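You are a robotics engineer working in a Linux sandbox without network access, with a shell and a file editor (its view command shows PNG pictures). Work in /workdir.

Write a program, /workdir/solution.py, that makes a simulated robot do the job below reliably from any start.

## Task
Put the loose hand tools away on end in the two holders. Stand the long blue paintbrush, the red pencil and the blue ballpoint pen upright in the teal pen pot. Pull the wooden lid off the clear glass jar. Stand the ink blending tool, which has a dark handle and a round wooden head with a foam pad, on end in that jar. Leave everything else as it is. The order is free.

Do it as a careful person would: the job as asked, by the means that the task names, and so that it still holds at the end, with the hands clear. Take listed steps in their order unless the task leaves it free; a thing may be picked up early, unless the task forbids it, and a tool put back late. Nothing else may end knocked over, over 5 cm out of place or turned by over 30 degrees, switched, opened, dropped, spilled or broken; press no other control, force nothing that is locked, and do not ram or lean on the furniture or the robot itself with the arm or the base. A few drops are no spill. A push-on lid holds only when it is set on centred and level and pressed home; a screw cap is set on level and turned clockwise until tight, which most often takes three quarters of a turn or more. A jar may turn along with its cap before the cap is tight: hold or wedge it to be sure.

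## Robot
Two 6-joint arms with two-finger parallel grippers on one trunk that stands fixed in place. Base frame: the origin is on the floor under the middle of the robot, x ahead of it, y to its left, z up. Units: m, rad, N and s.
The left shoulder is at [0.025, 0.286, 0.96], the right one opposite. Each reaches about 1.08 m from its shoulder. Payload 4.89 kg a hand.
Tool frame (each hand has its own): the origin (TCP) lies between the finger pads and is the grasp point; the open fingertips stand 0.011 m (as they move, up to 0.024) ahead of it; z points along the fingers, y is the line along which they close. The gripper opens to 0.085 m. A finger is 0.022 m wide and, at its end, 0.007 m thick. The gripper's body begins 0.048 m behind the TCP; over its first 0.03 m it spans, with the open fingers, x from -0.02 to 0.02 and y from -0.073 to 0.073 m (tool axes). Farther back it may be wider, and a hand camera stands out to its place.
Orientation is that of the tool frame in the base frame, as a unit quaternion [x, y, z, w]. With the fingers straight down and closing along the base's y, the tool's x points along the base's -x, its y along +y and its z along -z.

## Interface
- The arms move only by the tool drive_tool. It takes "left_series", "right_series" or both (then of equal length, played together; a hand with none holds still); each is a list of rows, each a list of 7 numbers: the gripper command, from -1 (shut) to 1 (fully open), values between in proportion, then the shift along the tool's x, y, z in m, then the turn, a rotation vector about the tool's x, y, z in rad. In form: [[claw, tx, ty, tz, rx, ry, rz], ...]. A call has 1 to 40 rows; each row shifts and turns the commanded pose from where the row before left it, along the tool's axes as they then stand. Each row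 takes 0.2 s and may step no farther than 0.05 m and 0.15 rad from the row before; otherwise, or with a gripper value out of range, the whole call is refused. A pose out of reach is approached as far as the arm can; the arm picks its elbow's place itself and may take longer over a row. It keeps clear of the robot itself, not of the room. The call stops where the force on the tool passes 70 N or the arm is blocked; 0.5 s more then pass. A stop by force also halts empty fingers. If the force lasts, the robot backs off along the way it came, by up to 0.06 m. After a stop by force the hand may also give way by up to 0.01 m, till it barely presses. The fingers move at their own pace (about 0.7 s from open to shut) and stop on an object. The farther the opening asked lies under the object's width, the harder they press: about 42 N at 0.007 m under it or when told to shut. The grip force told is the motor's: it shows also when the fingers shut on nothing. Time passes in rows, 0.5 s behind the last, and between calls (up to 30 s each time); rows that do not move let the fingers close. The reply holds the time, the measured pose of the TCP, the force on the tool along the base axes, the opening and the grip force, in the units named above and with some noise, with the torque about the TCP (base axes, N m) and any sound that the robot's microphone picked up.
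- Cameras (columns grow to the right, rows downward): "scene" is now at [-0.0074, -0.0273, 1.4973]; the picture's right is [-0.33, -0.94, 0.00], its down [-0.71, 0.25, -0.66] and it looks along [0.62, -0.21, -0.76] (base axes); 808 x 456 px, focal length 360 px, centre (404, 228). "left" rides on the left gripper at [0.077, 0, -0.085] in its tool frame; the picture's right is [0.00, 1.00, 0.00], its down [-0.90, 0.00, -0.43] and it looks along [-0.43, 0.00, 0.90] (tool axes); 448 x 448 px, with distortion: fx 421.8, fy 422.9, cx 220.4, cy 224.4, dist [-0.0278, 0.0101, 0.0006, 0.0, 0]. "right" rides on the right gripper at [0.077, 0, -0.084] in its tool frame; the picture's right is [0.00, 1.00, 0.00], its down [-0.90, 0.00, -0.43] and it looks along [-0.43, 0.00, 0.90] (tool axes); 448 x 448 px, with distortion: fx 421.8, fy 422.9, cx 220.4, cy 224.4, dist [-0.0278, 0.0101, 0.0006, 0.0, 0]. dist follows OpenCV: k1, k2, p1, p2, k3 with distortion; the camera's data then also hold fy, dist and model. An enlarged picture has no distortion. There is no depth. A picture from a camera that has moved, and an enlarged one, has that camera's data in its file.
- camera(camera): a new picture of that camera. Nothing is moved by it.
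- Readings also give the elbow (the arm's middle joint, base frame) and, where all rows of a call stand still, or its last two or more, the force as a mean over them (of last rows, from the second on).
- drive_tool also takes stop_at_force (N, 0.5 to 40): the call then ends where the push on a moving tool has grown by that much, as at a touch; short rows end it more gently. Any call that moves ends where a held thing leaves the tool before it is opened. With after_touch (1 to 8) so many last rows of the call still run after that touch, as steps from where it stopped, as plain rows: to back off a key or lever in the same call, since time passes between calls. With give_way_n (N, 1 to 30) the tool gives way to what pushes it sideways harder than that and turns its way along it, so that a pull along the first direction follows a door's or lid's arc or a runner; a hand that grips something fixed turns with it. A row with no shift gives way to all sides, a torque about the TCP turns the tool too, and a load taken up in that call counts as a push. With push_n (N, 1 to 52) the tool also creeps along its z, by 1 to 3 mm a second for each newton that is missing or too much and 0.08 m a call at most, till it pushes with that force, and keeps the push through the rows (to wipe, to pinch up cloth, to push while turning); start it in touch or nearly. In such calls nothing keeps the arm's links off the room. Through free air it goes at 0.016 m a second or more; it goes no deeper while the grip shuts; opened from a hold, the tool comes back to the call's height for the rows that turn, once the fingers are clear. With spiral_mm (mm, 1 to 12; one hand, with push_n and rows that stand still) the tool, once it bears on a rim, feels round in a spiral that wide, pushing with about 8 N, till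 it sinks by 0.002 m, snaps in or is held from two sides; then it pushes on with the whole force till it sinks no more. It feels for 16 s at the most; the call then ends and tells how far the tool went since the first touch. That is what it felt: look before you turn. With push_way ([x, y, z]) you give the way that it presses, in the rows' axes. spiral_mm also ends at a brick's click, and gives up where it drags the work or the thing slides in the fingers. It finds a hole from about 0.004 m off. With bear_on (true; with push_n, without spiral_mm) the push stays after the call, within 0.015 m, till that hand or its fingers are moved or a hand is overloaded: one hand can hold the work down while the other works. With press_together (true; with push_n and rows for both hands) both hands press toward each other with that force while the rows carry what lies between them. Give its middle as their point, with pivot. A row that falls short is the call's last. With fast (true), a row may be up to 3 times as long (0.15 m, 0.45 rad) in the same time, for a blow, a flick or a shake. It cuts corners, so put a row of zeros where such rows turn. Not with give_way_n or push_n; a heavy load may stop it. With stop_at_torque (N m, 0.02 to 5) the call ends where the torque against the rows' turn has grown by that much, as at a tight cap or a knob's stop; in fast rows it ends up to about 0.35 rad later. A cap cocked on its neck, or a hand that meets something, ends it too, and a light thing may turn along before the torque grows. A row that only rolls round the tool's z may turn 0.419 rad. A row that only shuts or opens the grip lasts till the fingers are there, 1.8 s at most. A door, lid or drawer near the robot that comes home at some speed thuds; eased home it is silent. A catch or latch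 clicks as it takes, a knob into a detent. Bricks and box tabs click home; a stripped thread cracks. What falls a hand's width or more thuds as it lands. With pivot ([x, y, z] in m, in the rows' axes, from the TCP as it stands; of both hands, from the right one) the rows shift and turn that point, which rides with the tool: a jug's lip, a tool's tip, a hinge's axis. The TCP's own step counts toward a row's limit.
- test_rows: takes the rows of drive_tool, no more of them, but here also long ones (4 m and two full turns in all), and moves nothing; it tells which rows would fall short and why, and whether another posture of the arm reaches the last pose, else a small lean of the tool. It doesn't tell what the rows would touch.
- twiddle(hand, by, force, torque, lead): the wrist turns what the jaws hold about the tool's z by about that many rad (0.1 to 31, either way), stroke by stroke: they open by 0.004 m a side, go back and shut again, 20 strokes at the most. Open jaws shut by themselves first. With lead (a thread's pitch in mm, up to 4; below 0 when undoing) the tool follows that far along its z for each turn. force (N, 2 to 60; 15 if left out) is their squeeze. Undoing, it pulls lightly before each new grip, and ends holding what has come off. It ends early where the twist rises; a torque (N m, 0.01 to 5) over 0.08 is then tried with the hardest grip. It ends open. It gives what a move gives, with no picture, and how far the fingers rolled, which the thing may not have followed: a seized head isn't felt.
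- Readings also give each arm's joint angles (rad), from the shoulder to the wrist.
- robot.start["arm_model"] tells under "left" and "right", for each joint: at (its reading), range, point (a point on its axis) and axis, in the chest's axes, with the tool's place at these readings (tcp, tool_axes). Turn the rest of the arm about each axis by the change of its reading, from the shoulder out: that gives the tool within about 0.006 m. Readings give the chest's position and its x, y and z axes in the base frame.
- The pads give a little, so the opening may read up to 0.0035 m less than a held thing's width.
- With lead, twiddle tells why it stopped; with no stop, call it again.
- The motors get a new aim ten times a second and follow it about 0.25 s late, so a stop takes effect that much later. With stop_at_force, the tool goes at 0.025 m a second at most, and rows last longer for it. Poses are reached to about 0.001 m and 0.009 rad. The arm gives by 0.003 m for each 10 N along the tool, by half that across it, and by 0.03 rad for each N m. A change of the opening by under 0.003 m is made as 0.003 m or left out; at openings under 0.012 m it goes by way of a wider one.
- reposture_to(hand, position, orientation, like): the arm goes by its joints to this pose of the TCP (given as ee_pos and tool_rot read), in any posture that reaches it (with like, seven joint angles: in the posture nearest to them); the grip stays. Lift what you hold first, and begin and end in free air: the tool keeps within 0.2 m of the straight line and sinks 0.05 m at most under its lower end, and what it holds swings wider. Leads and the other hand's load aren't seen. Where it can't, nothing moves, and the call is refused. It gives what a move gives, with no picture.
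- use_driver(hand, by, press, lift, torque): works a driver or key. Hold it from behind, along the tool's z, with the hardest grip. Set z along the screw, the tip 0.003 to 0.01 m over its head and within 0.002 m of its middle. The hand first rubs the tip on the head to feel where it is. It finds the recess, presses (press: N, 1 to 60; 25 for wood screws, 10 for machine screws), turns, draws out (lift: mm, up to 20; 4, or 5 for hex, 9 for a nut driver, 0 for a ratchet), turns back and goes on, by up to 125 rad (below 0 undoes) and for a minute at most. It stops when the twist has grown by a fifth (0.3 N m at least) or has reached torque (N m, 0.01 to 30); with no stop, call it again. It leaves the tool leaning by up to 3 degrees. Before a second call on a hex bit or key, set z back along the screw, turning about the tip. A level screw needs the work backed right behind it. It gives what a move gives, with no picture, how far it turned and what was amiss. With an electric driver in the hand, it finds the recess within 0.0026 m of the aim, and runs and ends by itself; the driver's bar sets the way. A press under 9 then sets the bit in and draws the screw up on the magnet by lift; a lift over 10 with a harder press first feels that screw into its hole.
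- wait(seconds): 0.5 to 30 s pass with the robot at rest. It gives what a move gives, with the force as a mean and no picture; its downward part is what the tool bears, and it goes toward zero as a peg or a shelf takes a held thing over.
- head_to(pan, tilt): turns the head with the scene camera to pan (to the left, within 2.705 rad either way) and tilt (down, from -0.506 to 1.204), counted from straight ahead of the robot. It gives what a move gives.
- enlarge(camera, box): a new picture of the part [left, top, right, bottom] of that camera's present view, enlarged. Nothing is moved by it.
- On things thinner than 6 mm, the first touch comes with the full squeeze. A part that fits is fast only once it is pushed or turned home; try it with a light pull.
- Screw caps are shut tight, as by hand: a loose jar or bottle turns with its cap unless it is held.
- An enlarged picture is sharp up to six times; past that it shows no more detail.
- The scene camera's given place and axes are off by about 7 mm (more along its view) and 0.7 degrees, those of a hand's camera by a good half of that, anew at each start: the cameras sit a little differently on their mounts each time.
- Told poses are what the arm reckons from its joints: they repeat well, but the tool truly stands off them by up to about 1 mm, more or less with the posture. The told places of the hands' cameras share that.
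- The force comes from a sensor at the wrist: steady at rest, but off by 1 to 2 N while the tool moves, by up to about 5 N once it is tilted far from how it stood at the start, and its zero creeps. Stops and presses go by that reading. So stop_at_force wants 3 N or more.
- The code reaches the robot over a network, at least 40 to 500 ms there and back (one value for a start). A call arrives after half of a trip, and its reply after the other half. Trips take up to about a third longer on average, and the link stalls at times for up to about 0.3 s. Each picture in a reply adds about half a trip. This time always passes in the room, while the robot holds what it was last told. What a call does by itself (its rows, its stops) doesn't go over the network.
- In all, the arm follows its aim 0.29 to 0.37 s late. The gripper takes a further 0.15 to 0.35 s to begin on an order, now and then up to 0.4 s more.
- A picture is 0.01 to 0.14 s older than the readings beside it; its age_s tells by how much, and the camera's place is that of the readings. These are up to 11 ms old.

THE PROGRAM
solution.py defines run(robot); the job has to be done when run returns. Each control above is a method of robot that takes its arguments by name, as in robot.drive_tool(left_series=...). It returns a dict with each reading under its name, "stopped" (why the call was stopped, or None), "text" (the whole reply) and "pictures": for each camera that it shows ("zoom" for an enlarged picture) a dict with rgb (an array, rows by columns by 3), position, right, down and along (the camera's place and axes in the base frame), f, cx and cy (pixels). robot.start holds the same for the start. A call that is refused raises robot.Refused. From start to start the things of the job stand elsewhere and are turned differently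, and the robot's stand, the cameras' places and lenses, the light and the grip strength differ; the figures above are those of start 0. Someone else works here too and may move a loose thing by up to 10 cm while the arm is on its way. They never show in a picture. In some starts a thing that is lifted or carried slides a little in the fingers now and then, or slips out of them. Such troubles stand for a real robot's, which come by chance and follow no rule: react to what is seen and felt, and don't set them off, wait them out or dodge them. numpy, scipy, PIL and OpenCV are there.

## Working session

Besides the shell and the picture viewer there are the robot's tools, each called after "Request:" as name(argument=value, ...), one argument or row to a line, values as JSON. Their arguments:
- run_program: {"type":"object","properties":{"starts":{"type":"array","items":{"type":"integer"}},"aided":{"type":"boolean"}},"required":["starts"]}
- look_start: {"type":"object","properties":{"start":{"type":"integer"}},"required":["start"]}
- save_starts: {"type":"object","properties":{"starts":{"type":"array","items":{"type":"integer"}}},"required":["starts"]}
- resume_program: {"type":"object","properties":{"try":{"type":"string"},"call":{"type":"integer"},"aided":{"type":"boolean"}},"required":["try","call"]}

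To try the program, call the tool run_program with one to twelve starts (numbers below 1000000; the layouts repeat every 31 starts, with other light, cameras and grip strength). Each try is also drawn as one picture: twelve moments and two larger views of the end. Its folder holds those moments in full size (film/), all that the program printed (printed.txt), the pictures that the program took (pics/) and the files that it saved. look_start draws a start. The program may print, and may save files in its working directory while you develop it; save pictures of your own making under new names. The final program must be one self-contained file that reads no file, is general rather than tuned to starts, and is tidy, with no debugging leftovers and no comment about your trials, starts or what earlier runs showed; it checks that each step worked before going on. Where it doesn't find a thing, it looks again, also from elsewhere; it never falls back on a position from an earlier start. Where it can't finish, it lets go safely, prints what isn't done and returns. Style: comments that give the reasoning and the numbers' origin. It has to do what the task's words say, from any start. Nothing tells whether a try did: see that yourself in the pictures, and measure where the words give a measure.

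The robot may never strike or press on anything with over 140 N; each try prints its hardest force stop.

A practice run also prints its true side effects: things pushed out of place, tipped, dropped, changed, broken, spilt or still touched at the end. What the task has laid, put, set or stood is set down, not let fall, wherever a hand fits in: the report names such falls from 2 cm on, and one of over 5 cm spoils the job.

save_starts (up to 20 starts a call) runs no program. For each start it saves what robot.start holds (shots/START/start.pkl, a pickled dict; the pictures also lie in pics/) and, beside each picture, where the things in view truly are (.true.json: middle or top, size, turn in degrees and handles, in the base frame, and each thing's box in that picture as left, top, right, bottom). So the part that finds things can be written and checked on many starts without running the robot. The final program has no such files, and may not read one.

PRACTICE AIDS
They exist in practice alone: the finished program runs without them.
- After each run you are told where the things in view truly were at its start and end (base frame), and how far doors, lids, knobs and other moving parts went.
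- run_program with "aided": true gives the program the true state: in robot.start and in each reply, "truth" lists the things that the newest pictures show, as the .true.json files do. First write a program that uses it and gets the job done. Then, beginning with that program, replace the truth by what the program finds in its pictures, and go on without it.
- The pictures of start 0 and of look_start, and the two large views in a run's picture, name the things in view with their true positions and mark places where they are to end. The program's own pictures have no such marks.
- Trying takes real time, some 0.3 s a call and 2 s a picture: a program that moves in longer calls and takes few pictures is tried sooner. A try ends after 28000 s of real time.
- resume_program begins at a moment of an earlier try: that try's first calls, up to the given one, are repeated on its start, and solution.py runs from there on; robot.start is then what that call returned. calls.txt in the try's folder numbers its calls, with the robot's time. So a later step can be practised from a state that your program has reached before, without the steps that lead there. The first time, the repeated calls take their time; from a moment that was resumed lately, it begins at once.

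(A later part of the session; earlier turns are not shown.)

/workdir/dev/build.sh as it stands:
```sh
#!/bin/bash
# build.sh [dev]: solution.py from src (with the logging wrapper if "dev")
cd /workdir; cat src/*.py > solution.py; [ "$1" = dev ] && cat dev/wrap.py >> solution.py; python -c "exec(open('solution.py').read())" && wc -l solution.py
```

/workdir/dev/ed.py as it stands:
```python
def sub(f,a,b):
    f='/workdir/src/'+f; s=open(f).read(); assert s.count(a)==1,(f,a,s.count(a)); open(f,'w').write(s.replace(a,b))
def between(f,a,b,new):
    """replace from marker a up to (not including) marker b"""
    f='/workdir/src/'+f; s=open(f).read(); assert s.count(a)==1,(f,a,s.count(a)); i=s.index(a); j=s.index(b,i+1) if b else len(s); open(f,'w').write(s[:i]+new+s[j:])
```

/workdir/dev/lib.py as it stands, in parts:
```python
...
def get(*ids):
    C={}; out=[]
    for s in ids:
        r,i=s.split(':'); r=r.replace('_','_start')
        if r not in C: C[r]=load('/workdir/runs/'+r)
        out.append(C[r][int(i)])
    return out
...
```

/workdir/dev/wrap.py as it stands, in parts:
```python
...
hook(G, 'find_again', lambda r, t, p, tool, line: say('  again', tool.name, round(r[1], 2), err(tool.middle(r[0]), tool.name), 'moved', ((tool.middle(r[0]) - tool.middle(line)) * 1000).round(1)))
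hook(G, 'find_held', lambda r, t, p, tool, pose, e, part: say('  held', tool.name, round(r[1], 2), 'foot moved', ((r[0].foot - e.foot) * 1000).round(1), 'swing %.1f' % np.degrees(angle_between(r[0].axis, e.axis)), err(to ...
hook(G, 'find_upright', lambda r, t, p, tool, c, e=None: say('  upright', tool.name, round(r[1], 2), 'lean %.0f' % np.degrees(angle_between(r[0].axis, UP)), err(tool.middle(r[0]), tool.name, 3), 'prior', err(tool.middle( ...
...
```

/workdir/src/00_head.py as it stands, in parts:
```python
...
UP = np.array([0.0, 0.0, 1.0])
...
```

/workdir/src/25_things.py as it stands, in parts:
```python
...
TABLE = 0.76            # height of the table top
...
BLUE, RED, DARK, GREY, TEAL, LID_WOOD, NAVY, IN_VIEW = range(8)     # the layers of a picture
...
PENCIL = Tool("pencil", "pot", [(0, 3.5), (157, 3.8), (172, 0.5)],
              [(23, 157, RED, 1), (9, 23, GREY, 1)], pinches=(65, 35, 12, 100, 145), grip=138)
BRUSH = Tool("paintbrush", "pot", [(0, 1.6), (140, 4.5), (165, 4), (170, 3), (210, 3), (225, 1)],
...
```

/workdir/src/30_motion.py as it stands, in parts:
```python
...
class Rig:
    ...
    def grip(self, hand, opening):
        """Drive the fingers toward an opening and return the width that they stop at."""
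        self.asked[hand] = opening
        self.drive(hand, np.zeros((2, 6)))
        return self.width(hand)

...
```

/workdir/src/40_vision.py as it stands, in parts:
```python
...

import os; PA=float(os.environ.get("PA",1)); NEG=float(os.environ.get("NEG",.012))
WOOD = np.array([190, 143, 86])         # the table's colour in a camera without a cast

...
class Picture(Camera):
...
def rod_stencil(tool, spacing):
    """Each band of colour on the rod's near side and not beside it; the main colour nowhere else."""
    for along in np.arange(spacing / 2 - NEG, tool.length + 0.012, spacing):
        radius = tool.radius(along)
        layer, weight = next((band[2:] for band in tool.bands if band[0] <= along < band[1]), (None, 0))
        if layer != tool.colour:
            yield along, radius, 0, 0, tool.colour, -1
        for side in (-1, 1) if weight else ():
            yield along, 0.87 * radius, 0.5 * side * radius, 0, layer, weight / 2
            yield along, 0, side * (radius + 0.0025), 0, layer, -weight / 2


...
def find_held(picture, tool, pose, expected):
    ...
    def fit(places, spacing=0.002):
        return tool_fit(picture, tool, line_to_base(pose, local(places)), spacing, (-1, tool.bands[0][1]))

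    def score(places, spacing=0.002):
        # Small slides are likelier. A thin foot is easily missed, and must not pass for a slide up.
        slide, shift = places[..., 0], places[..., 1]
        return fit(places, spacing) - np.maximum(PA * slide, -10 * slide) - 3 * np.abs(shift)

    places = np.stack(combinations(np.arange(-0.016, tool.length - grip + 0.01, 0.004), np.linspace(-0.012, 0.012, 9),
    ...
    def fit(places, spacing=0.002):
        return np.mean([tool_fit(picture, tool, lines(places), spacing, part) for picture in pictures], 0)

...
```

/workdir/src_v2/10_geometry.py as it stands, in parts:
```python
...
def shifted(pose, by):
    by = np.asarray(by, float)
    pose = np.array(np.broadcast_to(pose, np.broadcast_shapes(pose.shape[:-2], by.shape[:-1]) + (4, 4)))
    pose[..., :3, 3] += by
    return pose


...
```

```bash
cd /workdir; sed -n 283,299p src/30_motion.py; sed -n 1,160p src/50_plan.py; cat dev/sim.py
```

```text
        self.park("right")

    def draw_clear(self, hand):
        """Go a short straight way, up or back along the fingers, whichever keeps clearest."""
        start = self.pose(hand)
        goals = [shifted(backed(start, back), up * UP) for back, up in ((0, 0.07), (0.08, 0), (0.06, 0.04), (0, 0))]
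        gaps = [np.minimum(self.assess(hand, straight(start, goal))[1], 0.03) for goal in goals]
        self.line(hand, goals[np.argmax([gap.min() + gap.mean() for gap in gaps])], 0.2)


def spheres_gap(centres, radii, other_centres, other_radii):
    """The least gap between two sets of spheres, or between those of two stacks of sets."""
    squared = (dot(centres, centres)[..., None] + dot(other_centres, other_centres)[..., None, :]
               - 2 * centres @ np.swapaxes(other_centres, -1, -2))
    return np.min(np.sqrt(np.maximum(squared, 0)) - radii[:, None] - other_radii, axis=(-1, -2))


# ---------------------------------------------------------------------------------------------
# Plans. Each lists the ways to do a step, drops those out of reach or too tight, and takes the
# cheapest. A cost of 1 is about one joint at its limit, or a bare touch with something.
# ---------------------------------------------------------------------------------------------

EMPTY = np.zeros((0, 4))
BETWEEN_PADS = np.array([[0, 0, ahead, 0.011] for ahead in (0.01, -0.003, -0.016, -0.03)])      # as spheres
HOVER = 0.045           # the hand takes its last look from this height over a tool
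TILTS = (0.0, -0.3, 0.3, -0.6, 0.6)     # of a hand that picks a tool up; more would bring its body to the table
LIFT = 0.018            # the jar is carried just clear of the lying rods, which are 0.01 m thick
SIDE_RUN = 0.09         # the side hand starts this far back, with its fingertips clear of the jar
PULL = 0.035            # the lid's plug is 0.01 m long
TAKE_RUN = 0.075        # a hand that takes a tool over starts this far back, clear of its top

# The heights of the fingertips when a hand takes a can from above. On the closed jar they stay
# 0.003 m above the glass.
TIP_HEIGHT = {"lid": HEIGHT["closed jar"] - LID_RIM + 0.003, "jar": HEIGHT["jar"] - 0.022}

# A grip on a lying tool, `along` from its foot and tilted toward that.
Pinch = namedtuple("Pinch", "hand along tilt flip")
Taking = namedtuple("Taking", "hand hold roll")
Handover = namedtuple("Handover", "pinch offer taking")
Insertion = namedtuple("Insertion", "cost above down leaned away choice")
Opening = namedtuple("Opening", "top_hand grip way side")


def working_opening(tool, along):
    """The opening with which the fingers go round a tool: 0.012 m to spare on either side."""
    return 2 * tool.radius(along) + 0.024


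def release_opening(tool):
    """In the jar there is room for only 0.004 m a side."""
    return 2 * tool.radius(tool.grip) + (0.008 if tool.holder == "jar" else 0.022)


def pick_pose(tool, line, pinch):
    """The hand on a lying tool, with the pads' lowest corner 0.001 m over the table."""
    point = tool.point(line, pinch.along)
    pose = reaching(point, azimuth_of(-line.axis), pinch.tilt, pinch.flip)
    # A tilted pad meets the tool as far from its lower edge as from its end.
    inset = (point[2] - TABLE - 0.001) / (np.cos(pinch.tilt) + abs(np.sin(pinch.tilt)))
    pose = shifted(pose, (PAD_HALF_WIDTH - inset) * np.sign(pinch.tilt) * pinch.flip * pose[:3, 0])
    return backed(pose, tip_ahead(2 * tool.radius(pinch.along)) - inset)


def deep_hold(tool, slant):
    """The line of a tool, in the hand's frame, that crosses the middle of the pads at this angle."""
    axis = -np.array([np.sin(slant), 0, np.cos(slant)])
    return Line((tip_ahead(2 * tool.radius(tool.grip)) - tool.depth) * UP - tool.grip * axis, axis)


def holding(line, held, roll):
    """The hand that has a tool on this line, given its line in the hand's frame.

    `roll` turns the hand about the tool; at 0 the fingers close along a level line.
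    """
    level, roll = unit(np.cross(UP + [1e-6, 0, 0], line.axis)), np.asarray(roll)[..., None]
    across = np.cos(roll) * level + np.sin(roll) * np.cross(line.axis, level)
    closing = np.cross(held.axis, np.cross([0, 1, 0], held.axis))
    return make_pose(line.foot, across, line.axis) @ np.linalg.inv(make_pose(held.foot, closing, held.axis))


def can_pose(centre, what, azimuth, tilt, flip):
    return backed(reaching(centre + TIP_HEIGHT[what] * UP, azimuth, tilt, flip), tip_ahead(2 * CAN_RADIUS))


class Planner:
    """Chooses hands, grips and places."""

    def __init__(self, rig):
        self.rig, self.room = rig, rig.room
        self.whim = 0.0         # chance in the costs, so that a step that failed is tried another way

    def rate(self, hand, stages, least=0.008, **how):
        """The cost of moves, each given by the same stages; infinite where one is not possible."""
        q, gap = self.rig.assess(hand, np.stack(np.broadcast_arrays(*stages), -3), **how)
        gap = gap.min(-1)
        cost = self.rig.arms[hand].strain(q).max(-1) + np.clip(1 - gap / 0.03, 0, 1) ** 2
        cost = cost + self.whim * self.rig.random.random(gap.shape)
        unwound = np.ptp(q[..., 5], axis=-1) < np.pi    # the last joint cannot pass its limit
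        return np.where((gap >= least) & unwound, cost, np.inf)

    def effort(self, hand, poses, near=None):
        """A small cost for turning the joints far from where they are, or from another pose."""
        arm = self.rig.arms[hand]
        start = self.rig.joints(hand) if near is None else arm.inverse(near)[0]
        return 0.1 * np.abs(arm.inverse(poses)[0] - start).max(-1)

    def viewpoint(self, hand, points, distances, slants, ignore=(), extra=None):
        """The cost and the pose for the hand's camera to look at these points.

        `slants` are the angles of the line of sight from straight down. `extra` adds a cost for
        the lines of sight.
        """
        azimuth, slant, distance, flip = combinations(circle(24), slants, distances, (1, -1))
        sight = np.sin(slant)[:, None] * heading(azimuth) - np.cos(slant)[:, None] * UP
        eye = (points.min(0) + points.max(0)) / 2 - distance[:, None] * sight
        poses = reaching(eye, azimuth, slant + flip * SQUINT, flip)
        poses = shifted(poses, -poses[:, :3, :3] @ CAMERA_PLACE)
        cost = self.rate(hand, [poses], 0.025, opening=FULL_OPENING) + self.effort(hand, poses) + 0.5 * slant
        usable = np.flatnonzero(np.isfinite(cost))
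        if not len(usable):
            return np.inf, None
        share = np.linspace(0.03, 0.9, 24)[:, None, None]
        rays = points + share * (eye[usable, None, None] - points)
        centres, radii = self.rig.body(OTHER[hand], loaded=False)
        blocked = self.room.things_gap(rays, ignore) < 0.005
        blocked |= np.any(np.linalg.norm(rays[..., None, :] - centres, axis=-1) < radii + 0.005, -1)
        cost = cost[usable] + 6 * blocked.any(1).mean(-1) + distance[usable]
        if extra:
            cost += extra(sight[usable])
        return cost.min(), poses[usable[np.argmin(cost)]]

    def leanings(self, tool):
        """For 12 directions of leaning a rod in the pot: the best place for its foot, the turn and a cost.

        A rod that leans from the middle of the smooth floor slides to the far wall, to a lean of 34
        degrees. One that stands at the wall rolls round the rim. So its foot goes part of the way
        toward the rim that it is leaned on; less far where another rod is in the way.
        """
        pot, inside = self.room.cans["pot"], self.room.inside("pot")
        rim = pot.height - FLOOR
        out = BORE - tool.radius(rim) - rim * np.tan(tool.lean + np.array([0, 0.05, 0.1, 0.15]))
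        # The rim's place is known to about 0.002 m. The first rod is leaned that much too far, so
        # that it does not fall on the rim. That nudges the pot, so later ones are let go short of it.
        lean = np.arctan((BORE - tool.radius(rim) - out + (-0.0015 if inside else 0.0025)) / rim)
        toward = heading(circle(12))[:, None]
        foot = pot.centre + FLOOR * UP + out[:, None] * toward
        # The rods go to different sides. The first leans neither into the hands' way in nor, should
        # it slide, out of their reach: across the table, away from the arm that has farther to come.
        cost = 5 * (lean - lean[0]) + (not inside) * (1 - toward[..., 1] * np.sign(pot.centre[1]))
        for _, line in map(self.room.tools.get, inside):
            cost = cost + np.maximum(toward @ unit(line.axis * [1, 1, 0]) + 0.5, 0)
        others = [name for name in [*self.room.cans, *self.room.tools] if name not in inside]
        for angle in (0 * lean[:, None], lean[:, None] / 2, lean[:, None]):
            points = tool.points(Line(foot, np.cos(angle) * UP + np.sin(angle) * toward), 40)
            gap = self.room.things_gap(points, others) - tool.radius(np.linspace(0, tool.length, 40))
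            cost = cost + np.clip(1 - gap.min(-1) / 0.008, 0, 2) ** 2
        best = np.arange(12), np.argmin(cost, 1)
        return foot[best], (lean[:, None] * np.cross(UP, toward))[best], cost[best]

    def insertion(self, hand, tool, held, near=None, choice=None):
        """The cheapest way to stand a held tool in its holder. An earlier choice stays while it is good."""
        holder = self.room.cans[tool.holder]
        if tool.holder == "jar":
            # The fingers reach into the jar too. It is they that have to be in its middle.
            roll, offset = combinations(circle(24), (0, 0.003, 0.006))
            toward = unit(holding(Line(holder.centre, UP), held, roll)[:, :3, 2] * [1, 1, 0])
            foot, lean, cost = holder.centre + FLOOR * UP + offset[:, None] * toward, 0 * toward, offset
        else:
            roll, index = combinations(circle(24), np.arange(12))
            foot, lean, cost = (values[index] for values in self.leanings(tool))
        down = holding(Line(foot, UP), held, roll)
        leaned = turned(down, lean, foot)
        inside = map(self.room.tools.get, self.room.inside(tool.holder))
        tops = [other.point(line, other.length)[2] for other, line in inside]
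        above = shifted(down, (max([TABLE + holder.height] + tops) + 0.025 - TABLE) * UP)
        away = shifted(down, TAKE_RUN * UP) if tool.holder == "jar" else backed(leaned, TAKE_RUN)
        halfway = shifted(down, (above - down)[:, :3, 3] / 2)
"""kinematic stand-in: whole job with true perception; reports troubles, least clearances, loaded times"""
exec(open('/workdir/dev/lib.py').read())
import json,pickle,types,io,traceback
class Fake:
    class Refused(Exception): pass
    def __init__(s,start): s.start=start; s.r=dict(start); s.t=0; s.bad=[]; s.loaded={}
    def test_rows(s,**k): return {'text':'ok'}
    def drive_tool(s,left_series=None,right_series=None,**o):
        hand='left' if left_series else 'right'; rows=np.array(left_series or right_series); rig=s.rig
        assert len(rows)<=40 and np.linalg.norm(rows[:,1:4],axis=1).max()<=.05 and np.linalg.norm(rows[:,4:],axis=1).max()<=.15
        P=rig.pose(hand); path=[]
        for r in rows:
            M=np.eye(4); M[:3,:3]=Rotation.from_rotvec(r[4:]).as_matrix(); M[:3,3]=r[1:4]; P=P@M; path.append(P)
        q,ok=rig.arms[hand].inverse(np.array(path)); s.t+=.2*len(rows)+.8
        st='/'.join(f.name for f in traceback.extract_stack() if f.name in ('open_jar','lay_lid','return_jar','pick','take','grasp','insert','let_go','watch','check_holder','inspect','park','travel','take_jar'))
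        if len(rig.load[hand]): k=s.job.held[hand][0].name[:4]+('P' if 'grasp' in st else '') if hand in s.job.held else 'lid'; s.loaded[k]=s.loaded.get(k,0)+.2*len(rows)*(np.abs(rows[:,1:]).max()>0)
        lim=rig.arms[hand].limits; over=np.maximum(lim[:,0]-q,q-lim[:,1]).max()
        if over>.03: s.bad.append('limit %.2f j%d %s'%(over,np.maximum(lim[:,0]-q,q-lim[:,1]).max(0).argmax(),st))
        w=(rows[0,0]+1)/2*.085; r=dict(s.r); 
        if w>0: r[hand+'_grip_width']=w
        g=spheres_gap(*rig.arms[hand].spheres(q,gripper_spheres(rig.width(hand))),*rig.body(OTHER[hand],False)).min()
        if g<.003: s.bad.append('arms %.0f %s'%(g*1000,st))
        ig=[s.job.now]+['jar']*('jar' in st)+['lid']*('lay_lid' in st)
        g=rig.clearance(hand,q,load=EMPTY,ignore=ig,low=True,other=False).min()
        if g<-.001: s.bad.append('room %.0f %s %s'%(g*1000,s.job.now,st))
        r.update({hand+'_joint angles':np.insert(q[-1],2,0),hand+'_ee_pos':P[:3,3],hand+'_tool_rot':Rotation.from_matrix(P[:3,:3]).as_quat(),'stopped':None})
        s.r=r; return r
def truth(s):
    T={}
    for c in ('scene','left','right'):
        for t in json.load(open(f'/workdir/shots/{s}/pics/000_{c}.true.json'))['things']: T[t['name']]=t
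    return T
def main(seed):
    s=seed%31; T=truth(s); rnd=np.random.default_rng(seed)
    robot=Fake(pickle.load(open(f'/workdir/shots/{s}/start.pkl','rb'))); job=Job(robot); room,rig,eyes=job.room,job.rig,job.eyes; robot.rig=rig; robot.job=job; job.now=''
    room.edge=T['ink blending tool']['centre'][0]-0.165+rnd.normal(0,.004); room.back=room.edge+0.28
    room.put_can('pot',np.array(T['teal pen pot']['centre'])); room.put_can('jar',np.array(T['glass storage jar']['centre']),True)
    for n,tool in TN.items(): room.tools[tool.name]=(tool,true_line(T[n]))
    moved=''
    if seed>=31:      # someone has moved a thing
        for _ in range(300):
            n=rnd.choice(list(room.tools)+list(room.cans)); d=rnd.uniform(.04,.1)*heading(rnd.uniform(0,7))
            if n in room.cans:
                c=room.cans[n].centre+d
                if room.free_radius(c,[n])>.05: room.put_can(n,c,n=='jar'); moved=n; break
            else:
                tool,l=room.tools[n]; l=tool.lying(tool.middle(l)+d,azimuth_of(l.axis)+rnd.normal(0,.3))
                if room.free_radius(tool.points(l),[n]).min()>.02: room.tools[n]=tool,l; moved=n; break
    eyes.head_shift=np.zeros(3); eyes.survey=lambda:None; pic0=types.SimpleNamespace(erase=lambda *a:0)
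    eyes.snap=lambda h:types.SimpleNamespace(position=to_base(rig.pose(h),CAMERA_PLACE),erase=lambda *a:0); eyes.zoom=lambda p:(robot.bad.append('head view'),pic0)[1]
    def fit_can(pics,kind,near,reach):
        if kind=='closed jar' and reach==.015: return None
        return room.cans[kind.split()[-1]].centre
    eyes.fit_can=fit_can; eyes.spot_tools=lambda *a:{n:l for n,(t,l) in room.tools.items()}
    G=globals(); G['find_again']=lambda p,t,l:(l,1); G['find_held']=lambda p,t,pose,e,part:(e,1)
    def upright(p,tool,c,e):
        if tool is INK or flat_distance(e.foot,c)>.028: return e,1
        a=heading(azimuth_of(e.axis)+rnd.normal(0,.2)); f=c+FLOOR*UP-.032*a
        return (Line(f,unit(.066*a+.094*UP)),1) if rnd.random()<.07 else (e,1)
    G['find_upright']=upright
    rig.feel=lambda h,goal,last:bool(rig.line(h,goal,.2)) if last else False
    job.set_down=lambda h,pose,w:rig.line(h,pose,.2)
    def eg(h,w,what): robot.r[h+'_grip_width']=w; rig.reading=robot.r
    job.expect_grip=eg
    lg=job.release
    def release(hand,o):
        if hand in job.held and OTHER[hand] not in job.held and job.held[hand][0].name not in room.tools:
            t,l=job.held[hand]; l=line_to_base(rig.pose(hand),l); room.tools[t.name]=t,(l if stands(l) else t.lying(t.middle(l),azimuth_of(l.axis))); robot.bad.append('laid '+t.name)
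        lg(hand,o)
    job.release=release
    pa=job.put_away
    def put_away(tool): job.now=tool.name; pa(tool)
    job.put_away=put_away
    t0=time.process_time(); out=io.StringIO()
    with contextlib.redirect_stdout(out):
        try: job.work()
        except Exception: print(traceback.format_exc()[-600:])
    txt=out.getvalue().replace('The job is done.\n','').replace('Could not ','').strip().replace('\n',' || ')
    return '%3d %-6s t%.0f cpu%.0f %s %s %s'%(seed,moved[:6],robot.t,time.process_time()-t0,' '.join('%s%.0f'%x for x in robot.loaded.items()),robot.bad or '',txt[:600])
if __name__=='__main__':
    import multiprocessing as mp
    a=sys.argv[1:]; seeds=range(int(a[1]),int(a[2])) if a[0]=='r' else [int(x) for x in a]
    with mp.Pool(2) as p:
        for o in p.imap(main,seeds): print(o,flush=True)
```

```bash
cd /workdir/dev; export OMP_NUM_THREADS=1 OPENBLAS_NUM_THREADS=1; cat > /tmp/e.py <<'E'
exec(open('/workdir/dev/ed.py').read())
sub('25_things.py','[(23, 157, RED, 1), (9, 23, GREY, 1)], pinches','[(23, 157, RED, 1), (9, 23, GREY, 1), (0, 9, RED, 1)], pinches')
E
python /tmp/e.py; cat lib.py | head -30; PA=0 NEG=.024 python e_held.py
```

```text
import glob,sys,time
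sys.path.insert(0,'/workdir/dev')
exec(''.join(open(f).read() for f in sorted(glob.glob('/workdir/src/*.py'))))
import ds
from ds import *
np.set_printoptions(precision=3,suppress=True,linewidth=170)
TN={'art brush':BRUSH,'pencil':PENCIL,'pen':PEN,'ink blending tool':INK}
def load(run):
    L=ds.load(run); W={}
    for i,e in enumerate(L):
        e['i']=i; e['id']=run.split('/')[-1].replace('_start','_')+':%d'%i
        if 'cam' not in e: e['cam']='scene' if e['pic']['rgb'].shape[1]>500 else e['tag']; e['head_shift']=None; e['mount']={}
        W.setdefault(e['cam'],[]).append(wood_colour(e['pic']['rgb'])); e['wood']=np.median(W[e['cam']],0)
    return L
def true_line(t):
    tool=TN[t['name']]; yaw=np.radians(t['yaw'])+{'pen':np.pi,'ink blending tool':np.pi/2}.get(t['name'],0)
    return tool.lying(np.array(t['centre']),yaw)
def pic(e):
    if e["cam"]=="scene": return Picture(e["pic"],e['wood']) if e["head_shift"] is None else Picture(e["pic"],e['wood'],e["head_shift"])
    if e['cam'] not in e['mount']: return Picture(e["pic"],e['wood'])
    m=e["mount"][e["cam"]]; m=m if m.ndim==2 else np.array([m,0*m])
    return Picture(e["pic"],e['wood'],*(m@e["poses"][e["cam"]][:3,:3].T))
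def tc(e,n): return np.array(e['truth'][{'paintbrush':'art brush','pot':'teal pen pot','jar':'glass storage jar'}.get(n,n)]['centre'])
def get(*ids):
    C={}; out=[]
    for s in ids:
        r,i=s.split(':'); r=r.replace('_','_start')
        if r not in C: C[r]=load('/workdir/runs/'+r)
        out.append(C[r][int(i)])
    return out
ink blen 0.00 n 32 score [0.63 0.73 0.79] side [1.2 4.2 6.7] z [-1.3 -0.6  0.8  2.2  2.6] []
paintbru 0.00 n 36 score [0.73 0.78 0.89] side [1.2 2.2 2.8] z [-3.5 -2.3  0.4  2.5  4.5] []
paintbru 0.02 n 36 score [0.78 0.81 0.9 ] side [1.2 2.2 2.8] z [-0.3  0.8  2.8 13.6 16.5] [('017_5:53', 13), ('019_202:79', 16), ('019_211:61', 16), ('024_229:62', 9), ('025_259:43', 16), ('025_262:38', 13)]
paintbru 0.04 n 36 score [0.78 0.81 0.9 ] side [1.2 2.2 2.8] z [-0.3  0.8  2.8 14.8 22.8] [('017_5:53', 13), ('019_202:79', 16), ('019_211:61', 16), ('024_229:62', 9), ('025_259:43', 16), ('025_262:38', 13)]
pen      0.00 n 29 score [0.7  0.74 0.77] side [1.2 2.2 2.5] z [-2.4 -1.6 -0.4  0.2  0.7] []
pen      0.02 n 29 score [0.7  0.73 0.77] side [1.2 2.2 2.6] z [-2.4 -1.6 -0.4  0.6  0.7] []
pencil   0.00 n 34 score [0.72 0.77 0.79] side [0.8 2.2 3.5] z [-0.9 -0.5  1.1  2.3  3.2] []
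pencil   0.02 n 34 score [0.72 0.77 0.79] side [0.8 2.2 3.2] z [-0.9 -0.4  1.2  2.5  3.6] []
pencil   0.04 n 34 score [0.72 0.77 0.79] side [0.8 2.2 3.2] z [-0.9 -0.4  1.2  2.5  3.6] []
76s
```

```bash
cd /workdir/dev; export OMP_NUM_THREADS=1 OPENBLAS_NUM_THREADS=1; cat > /tmp/e.py <<'E'
exec(open('/workdir/dev/ed.py').read())
f='40_vision.py'
sub(f,'import os; PA=float(os.environ.get("PA",1)); NEG=float(os.environ.get("NEG",.012))\n','')
sub(f,'''    """Each band of colour on the rod's near side and not beside it; the main colour nowhere else."""
    for along in np.arange(spacing / 2 - NEG, tool.length + 0.012, spacing):''','''    """Each band of colour on the rod's near side and not beside it; the main colour nowhere else.

    The brush's thin foot shows only faintly, so the stencil reaches farther past that end.
    """
    for along in np.arange(spacing / 2 - 0.024, tool.length + 0.012, spacing):''')
sub(f,'''        # Small slides are likelier. A thin foot is easily missed, and must not pass for a slide up.
        slide, shift = places[..., 0], places[..., 1]
        return fit(places, spacing) - np.maximum(PA * slide, -10 * slide) - 3 * np.abs(shift)
''','''        # Its weight draws it out of the fingers. A faint foot must not pass for a slide the other way.
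        slide, shift = places[..., 0], places[..., 1]
        return fit(places, spacing) - 10 * np.maximum(-slide, 0) - 3 * np.abs(shift)
''')
sub('50_plan.py','''        above = shifted(down, (max([TABLE + holder.height] + tops) + 0.025 - TABLE) * UP)
''','''        # The foot has to come in clear even if the tool has slid unseen to the end of the grip.
        spare = max(0.025, tool.length - tool.grip)
        above = shifted(down, (max([TABLE + holder.height] + tops) + spare - TABLE) * UP)
''')
E
python /tmp/e.py
sed -i 's/lambda p,t,pose,e,part:/lambda p,t,pose,e:/' sim.py; sed -i 's/lambda r, t, p, tool, pose, e, part:/lambda r, t, p, tool, pose, e:/' wrap.py
cat e_sur.py | head -40; cat e_dir.py | head -30; python e_sur.py 2>&1 | tail -20
```

```text
from lib import *
import types,lib
def eyes(e):
    room=Room(); y=Eyes(types.SimpleNamespace(robot=None,room=room),None); return y,room
for run in runs(sys.argv[1]):
    L=load(run); S=[e for e in L if e['tag']=='survey'][1:4] if '009' not in run else L[1:3]
    for e in S: e['head_shift']=None
    y,room=eyes(S[0]); T=[pic(e) for e in S]; y.measure_strip(T[1] if len(T)>2 else pic(L[0]))
    e=S[-1]; SC={}
    for n in ('find_lying','find_standing'):
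        f=vars(lib).setdefault('o_'+n,vars(lib)[n])
        def g(p,t,*a,f=f):
            r=f(p,t,*a)
            if r[0] is not None: SC[r[0].foot.tobytes()]=r[1]
            return r
        vars(lib)[n]=g
    s=''
    pot=y.spot_can(T,'pot',TABLE_MIDDLE,ANYWHERE); sh=on_table(tc(e,'pot'))-pot
    jar=y.spot_can(T,'jar',TABLE_MIDDLE,ANYWHERE)
    s+='shift %s jar %s'%((sh[:2]*1000).round(),None if jar is None else ((jar+sh-tc(e,'jar'))[:2]*1000).round())
    F=y.spot_tools(T,TABLE_MIDDLE,ANYWHERE)
    for t in TOOLS:
        s+=' | %s '%t.name[:5]+('MISS' if t.name not in F else '%.2f %s'%(SC[F[t.name].foot.tobytes()],((t.middle(F[t.name])+sh-tc(e,t.name))[:2]*1000).round()))
    print(run[-12:],'%.3f'%(room.edge-tc(e,'ink blending tool')[0]),s)
exec(open('/workdir/dev/sim.py').read().split("def main")[0])
def one(s):
    T=truth(s); robot=Fake(pickle.load(open(f'/workdir/shots/{s}/start.pkl','rb'))); job=Job(robot); room=job.room
    room.edge=T['ink blending tool']['centre'][0]-0.165; room.back=room.edge+0.28
    room.put_can('pot',np.array(T['teal pen pot']['centre'])); room.put_can('jar',np.array(T['glass storage jar']['centre']))
    c=room.cans['pot'].centre; out='%2d (%.2f %5.2f) '%(s,*c[:2])
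    for hand in HANDS:
        for az in (0,30,60,90,120,180,240,270,300,330):
            a=heading(np.radians(az)); room.tools[BRUSH.name]=BRUSH,Line(c+FLOOR*UP+.023*a,unit(.13*a+UP))
            k=min(job.planner.insertion(hand,PEN,deep_hold(PEN,sl)).cost for sl in PEN.slants)
            out+='X' if k>9.4 else '%d'%round(k)
        out+='  '
    return out
import multiprocessing as mp
with mp.Pool(2) as p:
    R=p.map(one,range(31))
for i in range(0,31,2): print(' | '.join(R[i:i+2]))
Traceback (most recent call last):
  File "/workdir/dev/e_sur.py", line 5, in <module>
    for run in runs(sys.argv[1]):
                    ~~~~~~~~^^^
IndexError: list index out of range
```

```bash
cd /workdir/dev; export OMP_NUM_THREADS=1 OPENBLAS_NUM_THREADS=1; (python e_sur.py '02[45]*' 2>&1 | tail -20) & (python e_up.py '025*' 2>&1 | tail -20); wait; python sim.py r 0 31
```

```text
< truncated: earlier output is in /tmp/bash_jobs.1000/fa1582b873e1/stdout >
2 [-5. -6.] | paint 0.92 [-3. -3.] | pen 0.79 [14. -5.] | penci 0.97 [ 1. -6.]
024_start241 -0.180 shift [14.  4.] jar [-1. -4.] | ink b 0.90 [ 2. -3.] | paint 0.92 [-2. -4.] | pen 0.96 [-3. -3.] | penci 0.98 [ 1. -2.]
024_start243 -0.154 shift [-14. -16.] jar [ 1. -2.] | ink b 0.89 [2. 8.] | paint 0.92 [0. 5.] | pen 0.96 [-1. -5.] | penci 0.97 [-5.  7.]
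024_start247 -0.174 shift [10. -5.] jar [-3.  2.] | ink b 0.91 [-3. -1.] | paint 0.88 [-5. -0.] | pen 0.94 [1. 4.] | penci 0.98 [-3.  1.]
025_start250 -0.178 shift [12. -3.] jar [ 2. -2.] | ink b 0.89 [7. 3.] | paint 0.88 [ 1. -0.] | pen 0.94 [-3.  1.] | penci 0.98 [3. 0.]
025_start252 -0.174 shift [12. 16.] jar [-1.  1.] | ink b 0.91 [8. 1.] | paint 0.97 [3. 1.] | pen 0.91 [-1. -2.] | penci 0.97 [7. 1.]
025_start259 -0.162 shift [ -3. -13.] jar [ 1. -1.] | ink b 0.92 [-0.  2.] | paint 0.94 [-1.  2.] | pen 0.97 [ 0. -1.] | penci 0.98 [-2. -0.]
025_start260 -0.164 shift [-0. -4.] jar [-0. -0.] | ink b 0.89 [-1.  5.] | paint 0.92 [-1.  2.] | pen 0.93 [ 2. -1.] | penci 0.97 [-4.  3.]
025_start262 -0.166 shift [ 1. -8.] jar [ 1. -1.] | ink b 0.90 [5. 2.] | paint 0.89 [ 2. -1.] | pen 0.79 [ 3. -1.] | penci 0.97 [1. 1.]
025_start267 -0.144 shift [-28.  -4.] jar [-0. -8.] | ink b 0.91 [-6.  2.] | paint 0.91 [-8.  1.] | pen 0.96 [  6. -15.] | penci 0.97 [-6. -4.]
025_start268 -0.174 shift [13. 13.] jar [5. 0.] | ink b 0.91 [ 5. -4.] | paint 0.88 [ 2. -2.] | pen 0.77 [5. 1.] | penci 0.97 [ 5. -3.]
025_start276 -0.152 shift [-17. -13.] jar [-5.  0.] | ink b 0.87 [3. 6.] | paint 0.87 [3. 7.] | pen 0.93 [-3.  3.] | penci 0.92 [-2.  3.]
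  0        t526 cpu32 lid7 ink P5 ink 11 painP7 pain24 penP5 pen16 pencP2 penc23  
  1        t452 cpu24 lid9 ink P5 ink 11 painP2 pain17 penP3 pen15 pencP3 penc16  
  2        t454 cpu23 lid6 ink P6 ink 8 painP2 pain17 penP3 pen16 pencP3 penc15  
  3        t504 cpu32 lid8 ink P5 ink 12 painP2 pain16 penP3 pen15 pencP3 penc17  
  4        t488 cpu26 lid7 ink P5 ink 11 painP6 pain14 penP6 pen15 pencP3 penc15  
  5        t446 cpu27 lid4 ink P5 ink 9 painP3 pain12 penP3 pen16 pencP2 penc16  
  6        t447 cpu25 lid4 ink P5 ink 10 painP2 pain14 penP6 pen15 pencP2 penc17  
  7        t457 cpu26 lid6 ink P6 ink 10 painP6 pain14 penP5 pen16 pencP5 penc22  
  8        t450 cpu27 lid4 ink P5 ink 9 painP7 pain17 penP3 pen16 pencP3 penc16  
  9        t494 cpu22 lid5 ink P5 ink 9 painP2 pain16 penP3 pen15 pencP3 penc14  
 10        t452 cpu20 lid4 ink P5 ink 9 painP2 pain14 penP4 pen16 pencP7 penc15  
 11        t508 cpu29 lid8 ink P5 ink 12 painP3 pain13 penP3 pen20 pencP3 penc19  
 12        t459 cpu22 lid7 ink P5 ink 9 painP3 pain16 penP4 pen15 pencP3 penc19  
 13        t468 cpu26 lid5 ink P5 ink 11 painP6 pain17 penP3 pen14 pencP9 penc26  
 14        t461 cpu17 lid4 ink P7 ink 11 painP4 pain14 penP3 pen15 pencP8 penc15  
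 15        t494 cpu30 lid4 ink P6 ink 12 painP2 pain18 penP3 pen15 pencP3 penc17  
 16        t492 cpu30 lid4 ink P5 ink 12 painP2 pain15 penP3 pen15 pencP3 penc17  
 17        t513 cpu27 lid9 ink P5 ink 13 painP6 pain14 penP3 pen19 pencP2 penc18  
 18        t492 cpu29 lid7 ink P5 ink 12 painP2 pain17 penP6 pen15 pencP3 penc14  
 19        t442 cpu21 lid4 ink P5 ink 9 painP4 pain13 penP3 pen16 pencP3 penc18  
 20        t493 cpu26 lid6 ink P5 ink 13 painP2 pain17 penP3 pen17 pencP3 penc14  
 21        t441 cpu18 lid4 ink P5 ink 10 painP3 pain13 penP4 pen15 pencP3 penc14  
 22        t435 cpu20 lid5 ink P5 ink 9 painP5 pain11 penP3 pen15 pencP3 penc15  
 23        t462 cpu22 lid4 ink P5 ink 11 painP6 pain17 penP5 pen16 pencP2 penc16  
 24        t508 cpu21 lid8 ink P5 ink 11 painP2 pain14 penP5 pen13 pencP3 penc14  
 25        t493 cpu27 lid10 ink P5 ink 12 painP2 pain16 penP6 pen15 pencP3 penc16  
 26        t540 cpu21 lid4 ink P5 ink 10 painP7 pain26 penP8 pen15 pencP5 penc23  
 27        t447 cpu17 lid5 ink P5 ink 9 painP3 pain13 penP3 pen15 pencP3 penc21  
 28        t501 cpu16 lid4 ink P6 ink 12 painP9 pain14 penP3 pen15 pencP5 penc13  
Still running in the background as job /tmp/bash_jobs.1000/fa1582b873e1 (pid 8202).
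```

```bash
sleep 20; head -30 /tmp/bash_jobs.1000/fa1582b873e1/stdout | cut -c1-220; tail -3 /tmp/bash_jobs.1000/fa1582b873e1/stdout; cat /tmp/bash_jobs.1000/fa1582b873e1/stderr | tail
```

```text
lie ink b 10 score [0.39 0.81 0.94] err [0. 0. 0.]
lie paint 6 score [0.91 0.91 0.93] err [0. 0. 0.]
lie pen 11 score [0.83 0.9  0.93] err [0. 0. 0.]
up paintb 38 score [0.3  0.62 0.78] err [ 1.3  5.4 10. ]
up pen 26 score [0.56 0.78 0.97] err [3.2 4.4 6.1]
up pencil 18 score [0.68 0.89 0.93] err [1.9 2.8 3.4]
024_start228 -0.158 shift [-6. 10.] jar [ 0. -1.] | ink b 0.92 [4. 1.] | paint 0.95 [2. 1.] | pen 0.98 [-1.  0.] | penci 0.97 [-0.  2.]
024_start229 -0.190 shift [28. -8.] jar [-6.  3.] | ink b 0.91 [ 4. -6.] | paint 0.92 [-0. -3.] | pen 0.91 [-1.  8.] | penci 0.99 [ 6. -0.]
024_start232 -0.148 shift [-26. -10.] jar [-1. -6.] | ink b 0.89 [-2.  8.] | paint 0.95 [-6.  4.] | pen 0.89 [-5. -3.] | penci 0.93 [-7.  0.]
024_start233 -0.164 shift [-10.  18.] jar [-1. -6.] | ink b 0.91 [-5. 10.] | paint 0.98 [-7.  7.] | pen 0.94 [-3. -1.] | penci 0.96 [-4.  4.]
024_start237 -0.170 shift [  9. -16.] jar [13. -2.] | ink b 0.92 [-5. -6.] | paint 0.92 [-3. -3.] | pen 0.79 [14. -5.] | penci 0.97 [ 1. -6.]
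024_start241 -0.180 shift [14.  4.] jar [-1. -4.] | ink b 0.90 [ 2. -3.] | paint 0.92 [-2. -4.] | pen 0.96 [-3. -3.] | penci 0.98 [ 1. -2.]
024_start243 -0.154 shift [-14. -16.] jar [ 1. -2.] | ink b 0.89 [2. 8.] | paint 0.92 [0. 5.] | pen 0.96 [-1. -5.] | penci 0.97 [-5.  7.]
024_start247 -0.174 shift [10. -5.] jar [-3.  2.] | ink b 0.91 [-3. -1.] | paint 0.88 [-5. -0.] | pen 0.94 [1. 4.] | penci 0.98 [-3.  1.]
025_start250 -0.178 shift [12. -3.] jar [ 2. -2.] | ink b 0.89 [7. 3.] | paint 0.88 [ 1. -0.] | pen 0.94 [-3.  1.] | penci 0.98 [3. 0.]
025_start252 -0.174 shift [12. 16.] jar [-1.  1.] | ink b 0.91 [8. 1.] | paint 0.97 [3. 1.] | pen 0.91 [-1. -2.] | penci 0.97 [7. 1.]
025_start259 -0.162 shift [ -3. -13.] jar [ 1. -1.] | ink b 0.92 [-0.  2.] | paint 0.94 [-1.  2.] | pen 0.97 [ 0. -1.] | penci 0.98 [-2. -0.]
025_start260 -0.164 shift [-0. -4.] jar [-0. -0.] | ink b 0.89 [-1.  5.] | paint 0.92 [-1.  2.] | pen 0.93 [ 2. -1.] | penci 0.97 [-4.  3.]
025_start262 -0.166 shift [ 1. -8.] jar [ 1. -1.] | ink b 0.90 [5. 2.] | paint 0.89 [ 2. -1.] | pen 0.79 [ 3. -1.] | penci 0.97 [1. 1.]
025_start267 -0.144 shift [-28.  -4.] jar [-0. -8.] | ink b 0.91 [-6.  2.] | paint 0.91 [-8.  1.] | pen 0.96 [  6. -15.] | penci 0.97 [-6. -4.]
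025_start268 -0.174 shift [13. 13.] jar [5. 0.] | ink b 0.91 [ 5. -4.] | paint 0.88 [ 2. -2.] | pen 0.77 [5. 1.] | penci 0.97 [ 5. -3.]
025_start276 -0.152 shift [-17. -13.] jar [-5.  0.] | ink b 0.87 [3. 6.] | paint 0.87 [3. 7.] | pen 0.93 [-3.  3.] | penci 0.92 [-2.  3.]
  0        t526 cpu32 lid7 ink P5 ink 11 painP7 pain24 penP5 pen16 pencP2 penc23  
  1        t452 cpu24 lid9 ink P5 ink 11 painP2 pain17 penP3 pen15 pencP3 penc16  
  2        t454 cpu23 lid6 ink P6 ink 8 painP2 pain17 penP3 pen16 pencP3 penc15  
  3        t504 cpu32 lid8 ink P5 ink 12 painP2 pain16 penP3 pen15 pencP3 penc17  
  4        t488 cpu26 lid7 ink P5 ink 11 painP6 pain14 penP6 pen15 pencP3 penc15  
  5        t446 cpu27 lid4 ink P5 ink 9 painP3 pain12 penP3 pen16 pencP2 penc16  
  6        t447 cpu25 lid4 ink P5 ink 10 painP2 pain14 penP6 pen15 pencP2 penc17  
  7        t457 cpu26 lid6 ink P6 ink 10 painP6 pain14 penP5 pen16 pencP5 penc22  
 28        t501 cpu16 lid4 ink P6 ink 12 painP9 pain14 penP3 pen15 pencP5 penc13  
 29        t451 cpu24 lid4 ink P5 ink 10 painP2 pain15 penP6 pen15 pencP2 penc16  
 30        t491 cpu19 lid5 ink P5 ink 8 painP2 pain16 penP5 pen15 pencP2 penc17  
```

```bash
cd /workdir; awk 'length>110{print FILENAME":"FNR": "length}' src/*.py | wc -l; awk 'length>110{print FILENAME":"FNR": "length": "$0}' src/*.py
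```

```text
47
src/20_arm.py:107: 111:         lift = np.arctan2(r, h) - np.arctan2(self.fore * np.sin(elbow), self.upper + self.fore * np.cos(elbow))
src/30_motion.py:25: 114:         return [name for name, (tool, line) in self.tools.items() if tool.holder == holder and holder in self.cans
src/30_motion.py:34: 112:         self.cans[name] = Can(on_table(centre), HEIGHT["closed jar" if closed else name], -1 if solid else BORE)
src/30_motion.py:153: 116:             self.reading = self.robot.drive_tool(**self.series(hand, rows[first:first + self.MOST_ROWS]), **options)
src/30_motion.py:212: 120:                 if to_base(path, middle)[:, 0].min() < min(self.room.edge + 0.04, *to_base(ends, middle)[:, 0]) - 0.005:
src/30_motion.py:235: 115:             target = start + self.random.random() * (goal - start) + self.random.normal(0, 0.3 + attempt / 1500, 6)
src/30_motion.py:257: 113:             rows = rows_along(path[np.unique(np.linspace(0, len(path) - 1, self.MOST_ROWS).round().astype(int))])
src/30_motion.py:288: 116:         goals = [shifted(backed(start, back), up * UP) for back, up in ((0, 0.07), (0.08, 0), (0.06, 0.04), (0, 0))]
src/40_vision.py:85: 111:             ramp(hue, 0.42, 0.3) * np.maximum(ramp(over(r, g), 0.2, 0.3), ramp((r - g) / wood_red, 0.13, 0.2)),
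src/40_vision.py:89: 111:             ramp(hue - wood_hue, 0.015, 0.05) * ramp(hue - wood_hue, 0.2, 0.15) * ramp(over(r, b), 0.15, 0.22),
src/40_vision.py:169: 114:     points = foot[..., None, :] + places @ np.stack([axis, np.cross(side, axis), side, np.cross(sight, side)], -2)
src/40_vision.py:202: 113:         middles = seeds[index] + (tool.length / 2 - np.arange(*tool.bands[0][:2], 0.005))[:, None] * heading(yaw)
src/40_vision.py:260: 111:         outer, inner = (picture.sample(picture.light[None], 0, points + by * outward) for by in (out, -inward))
src/40_vision.py:274: 112:     place, best = max((climb(lambda places: fit(picture, on_table(places)), start[:2], (step / 3, step / 3), 10)
src/40_vision.py:281: 118:     foot, best = find_centre(picture, lambda picture, feet: tool_fit(picture, tool, Line(feet, UP), 0.004), low, high)
src/40_vision.py:306: 119:     picture.hide(to_base(pose, np.array(list(itertools.product((-0.013, 0.013), (-half, half), (-0.1, tip + 0.002))))))
src/40_vision.py:323: 118:     places = np.stack(combinations(np.arange(-0.016, tool.length - grip + 0.01, 0.004), np.linspace(-0.012, 0.012, 9),
src/40_vision.py:405: 113:         slopes = [(differences(unknowns + step, grains, seen) - differences(unknowns - step, grains, seen)) / 0.1
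src/50_plan.py:9: 112: TILTS = (0.0, -0.3, 0.3, -0.6, 0.6)     # of a hand that picks a tool up; more would bring its body to the table
src/50_plan.py:163: 112:         # Once the tool is in the hand, a little swing must not spoil the plan: the spheres are 0.002 m too fat.
src/50_plan.py:165: 114:                                 load=BETWEEN_PADS, opening=release_opening(tool), ignore=[tool.name], other=False)
src/50_plan.py:168: 112:         best = choice if choice is not None and cost[choice] < cost.min() + 0.6 + self.whim else np.argmin(cost)
src/50_plan.py:198: 112:         """The ways to take a tool deep from these lines and on to its holder, each with its poses and costs."""
src/50_plan.py:211: 114:         """The shift that draws a standing tool clear: along its axis, and over the rim if it is in its holder."""
src/50_plan.py:226: 117:         """The poses in which a hand offers a tool on these lines, and the costs; a slip would drop it from there."""
src/50_plan.py:240: 111:         pinches = [(cost, pinch) for cost, pinch in self.pinches(tool, line) if tool.grip - pinch.along > 0.05]
src/50_plan.py:296: 111:         rods = [name for name, (tool, line) in self.room.tools.items() if tool is not INK and not stands(line)]
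src/50_plan.py:305: 121:             hand, [shifted(grip, points - start + LIFT * UP)], opening=FULL_OPENING, load=EMPTY, ignore=own, other=False)
src/50_plan.py:307: 121:         graph = sparse.coo_matrix((flat_distance(*points[pairs]) * cost[pairs].sum(0) + 1e-9, pairs), (len(points),) * 2)
src/50_plan.py:323: 124:         carrying = np.where(np.arange(len(spots)), 0.6, 0) + flat_distance(spots, home) + np.clip(1 - room / 0.04, 0, 1) / 2
src/50_plan.py:339: 115:                 gap = self.between_arms(top_hand, [tops, shifted(tops, PULL * UP)], [side, backed(side, SIDE_RUN)])
src/50_plan.py:340: 118:                 total = costs[choice] + grip_cost + self.rate_top(top_hand, tops) + np.clip(1 - gap / 0.03, 0, 1) ** 2
src/50_plan.py:372: 111:         cost = (self.rate(hand, [shifted(poses, 0.06 * UP), poses], low=True, opening=FULL_OPENING, load=EMPTY)
src/60_eyes.py:10: 116:     "closed jar": (functools.partial(can_fit, layer=LID_WOOD, bottom=HEIGHT["jar"], top=HEIGHT["closed jar"]), 0.5),
src/60_eyes.py:11: 112:     "lid": (functools.partial(can_fit, layer=LID_WOOD, bottom=HEIGHT["lid"] - LID_RIM, top=HEIGHT["lid"]), 0.5),
src/60_eyes.py:64: 112:             return fit(picture, centres) * np.prod([flat_distance(centres, other) > 0.06 for other in taken], 0)
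src/60_eyes.py:66: 113:         centre, best = max((find_centre(picture, score, *self.room.region(near, reach)) for picture in pictures),
src/60_eyes.py:73: 111:             self.lid_pulled = self.fit_can(pictures, "closed jar", self.room.cans["jar"].centre, 0.015) is None
src/60_eyes.py:109: 112:                 if other_line is not None and flat_distance(other.middle(other_line), tool.middle(line)) < 0.15:
src/60_eyes.py:179: 117:         options = [(*self.planner.viewpoint(hand, points, distances, slants, ignore, extra), hand) for hand in hands]
src/60_eyes.py:215: 114:         sweep = list(table_grid((self.room.edge + 0.12, -0.62), (self.room.edge + 0.5, 0.5), 0.26).reshape(-1, 3))
src/60_eyes.py:224: 116:                 hand = self.aim(hands, points, (distance, distance + 0.08), slants, [name] + self.room.inside(name))
src/60_eyes.py:267: 116:         for picture in self.sides([OTHER[hand]], points, (0.42, 0.5), [tool.holder] + self.room.inside(tool.holder),
src/70_job.py:27: 114:             raise Trouble(f"the {hand} hand met {'something too soon' if touched else 'nothing'} on its way down")
src/70_job.py:217: 111:         """Get a tool into a deep grip. Returns the hand, or None if it could only be laid in a freer place."""
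src/70_job.py:288: 112:             if not (slid and self.room.inside(tool.holder) == [BRUSH.name] and self.planner.taking(tool, line)):
src/70_job.py:348: 114:                 name, action, _ = min(steps, key=lambda step: (step[0] == self.LAST_LOOK, failures[step[0]] // 3))
```

```bash
cd /workdir; dev/build.sh dev; cp -r src src_v3
```

```text
2226 solution.py
```

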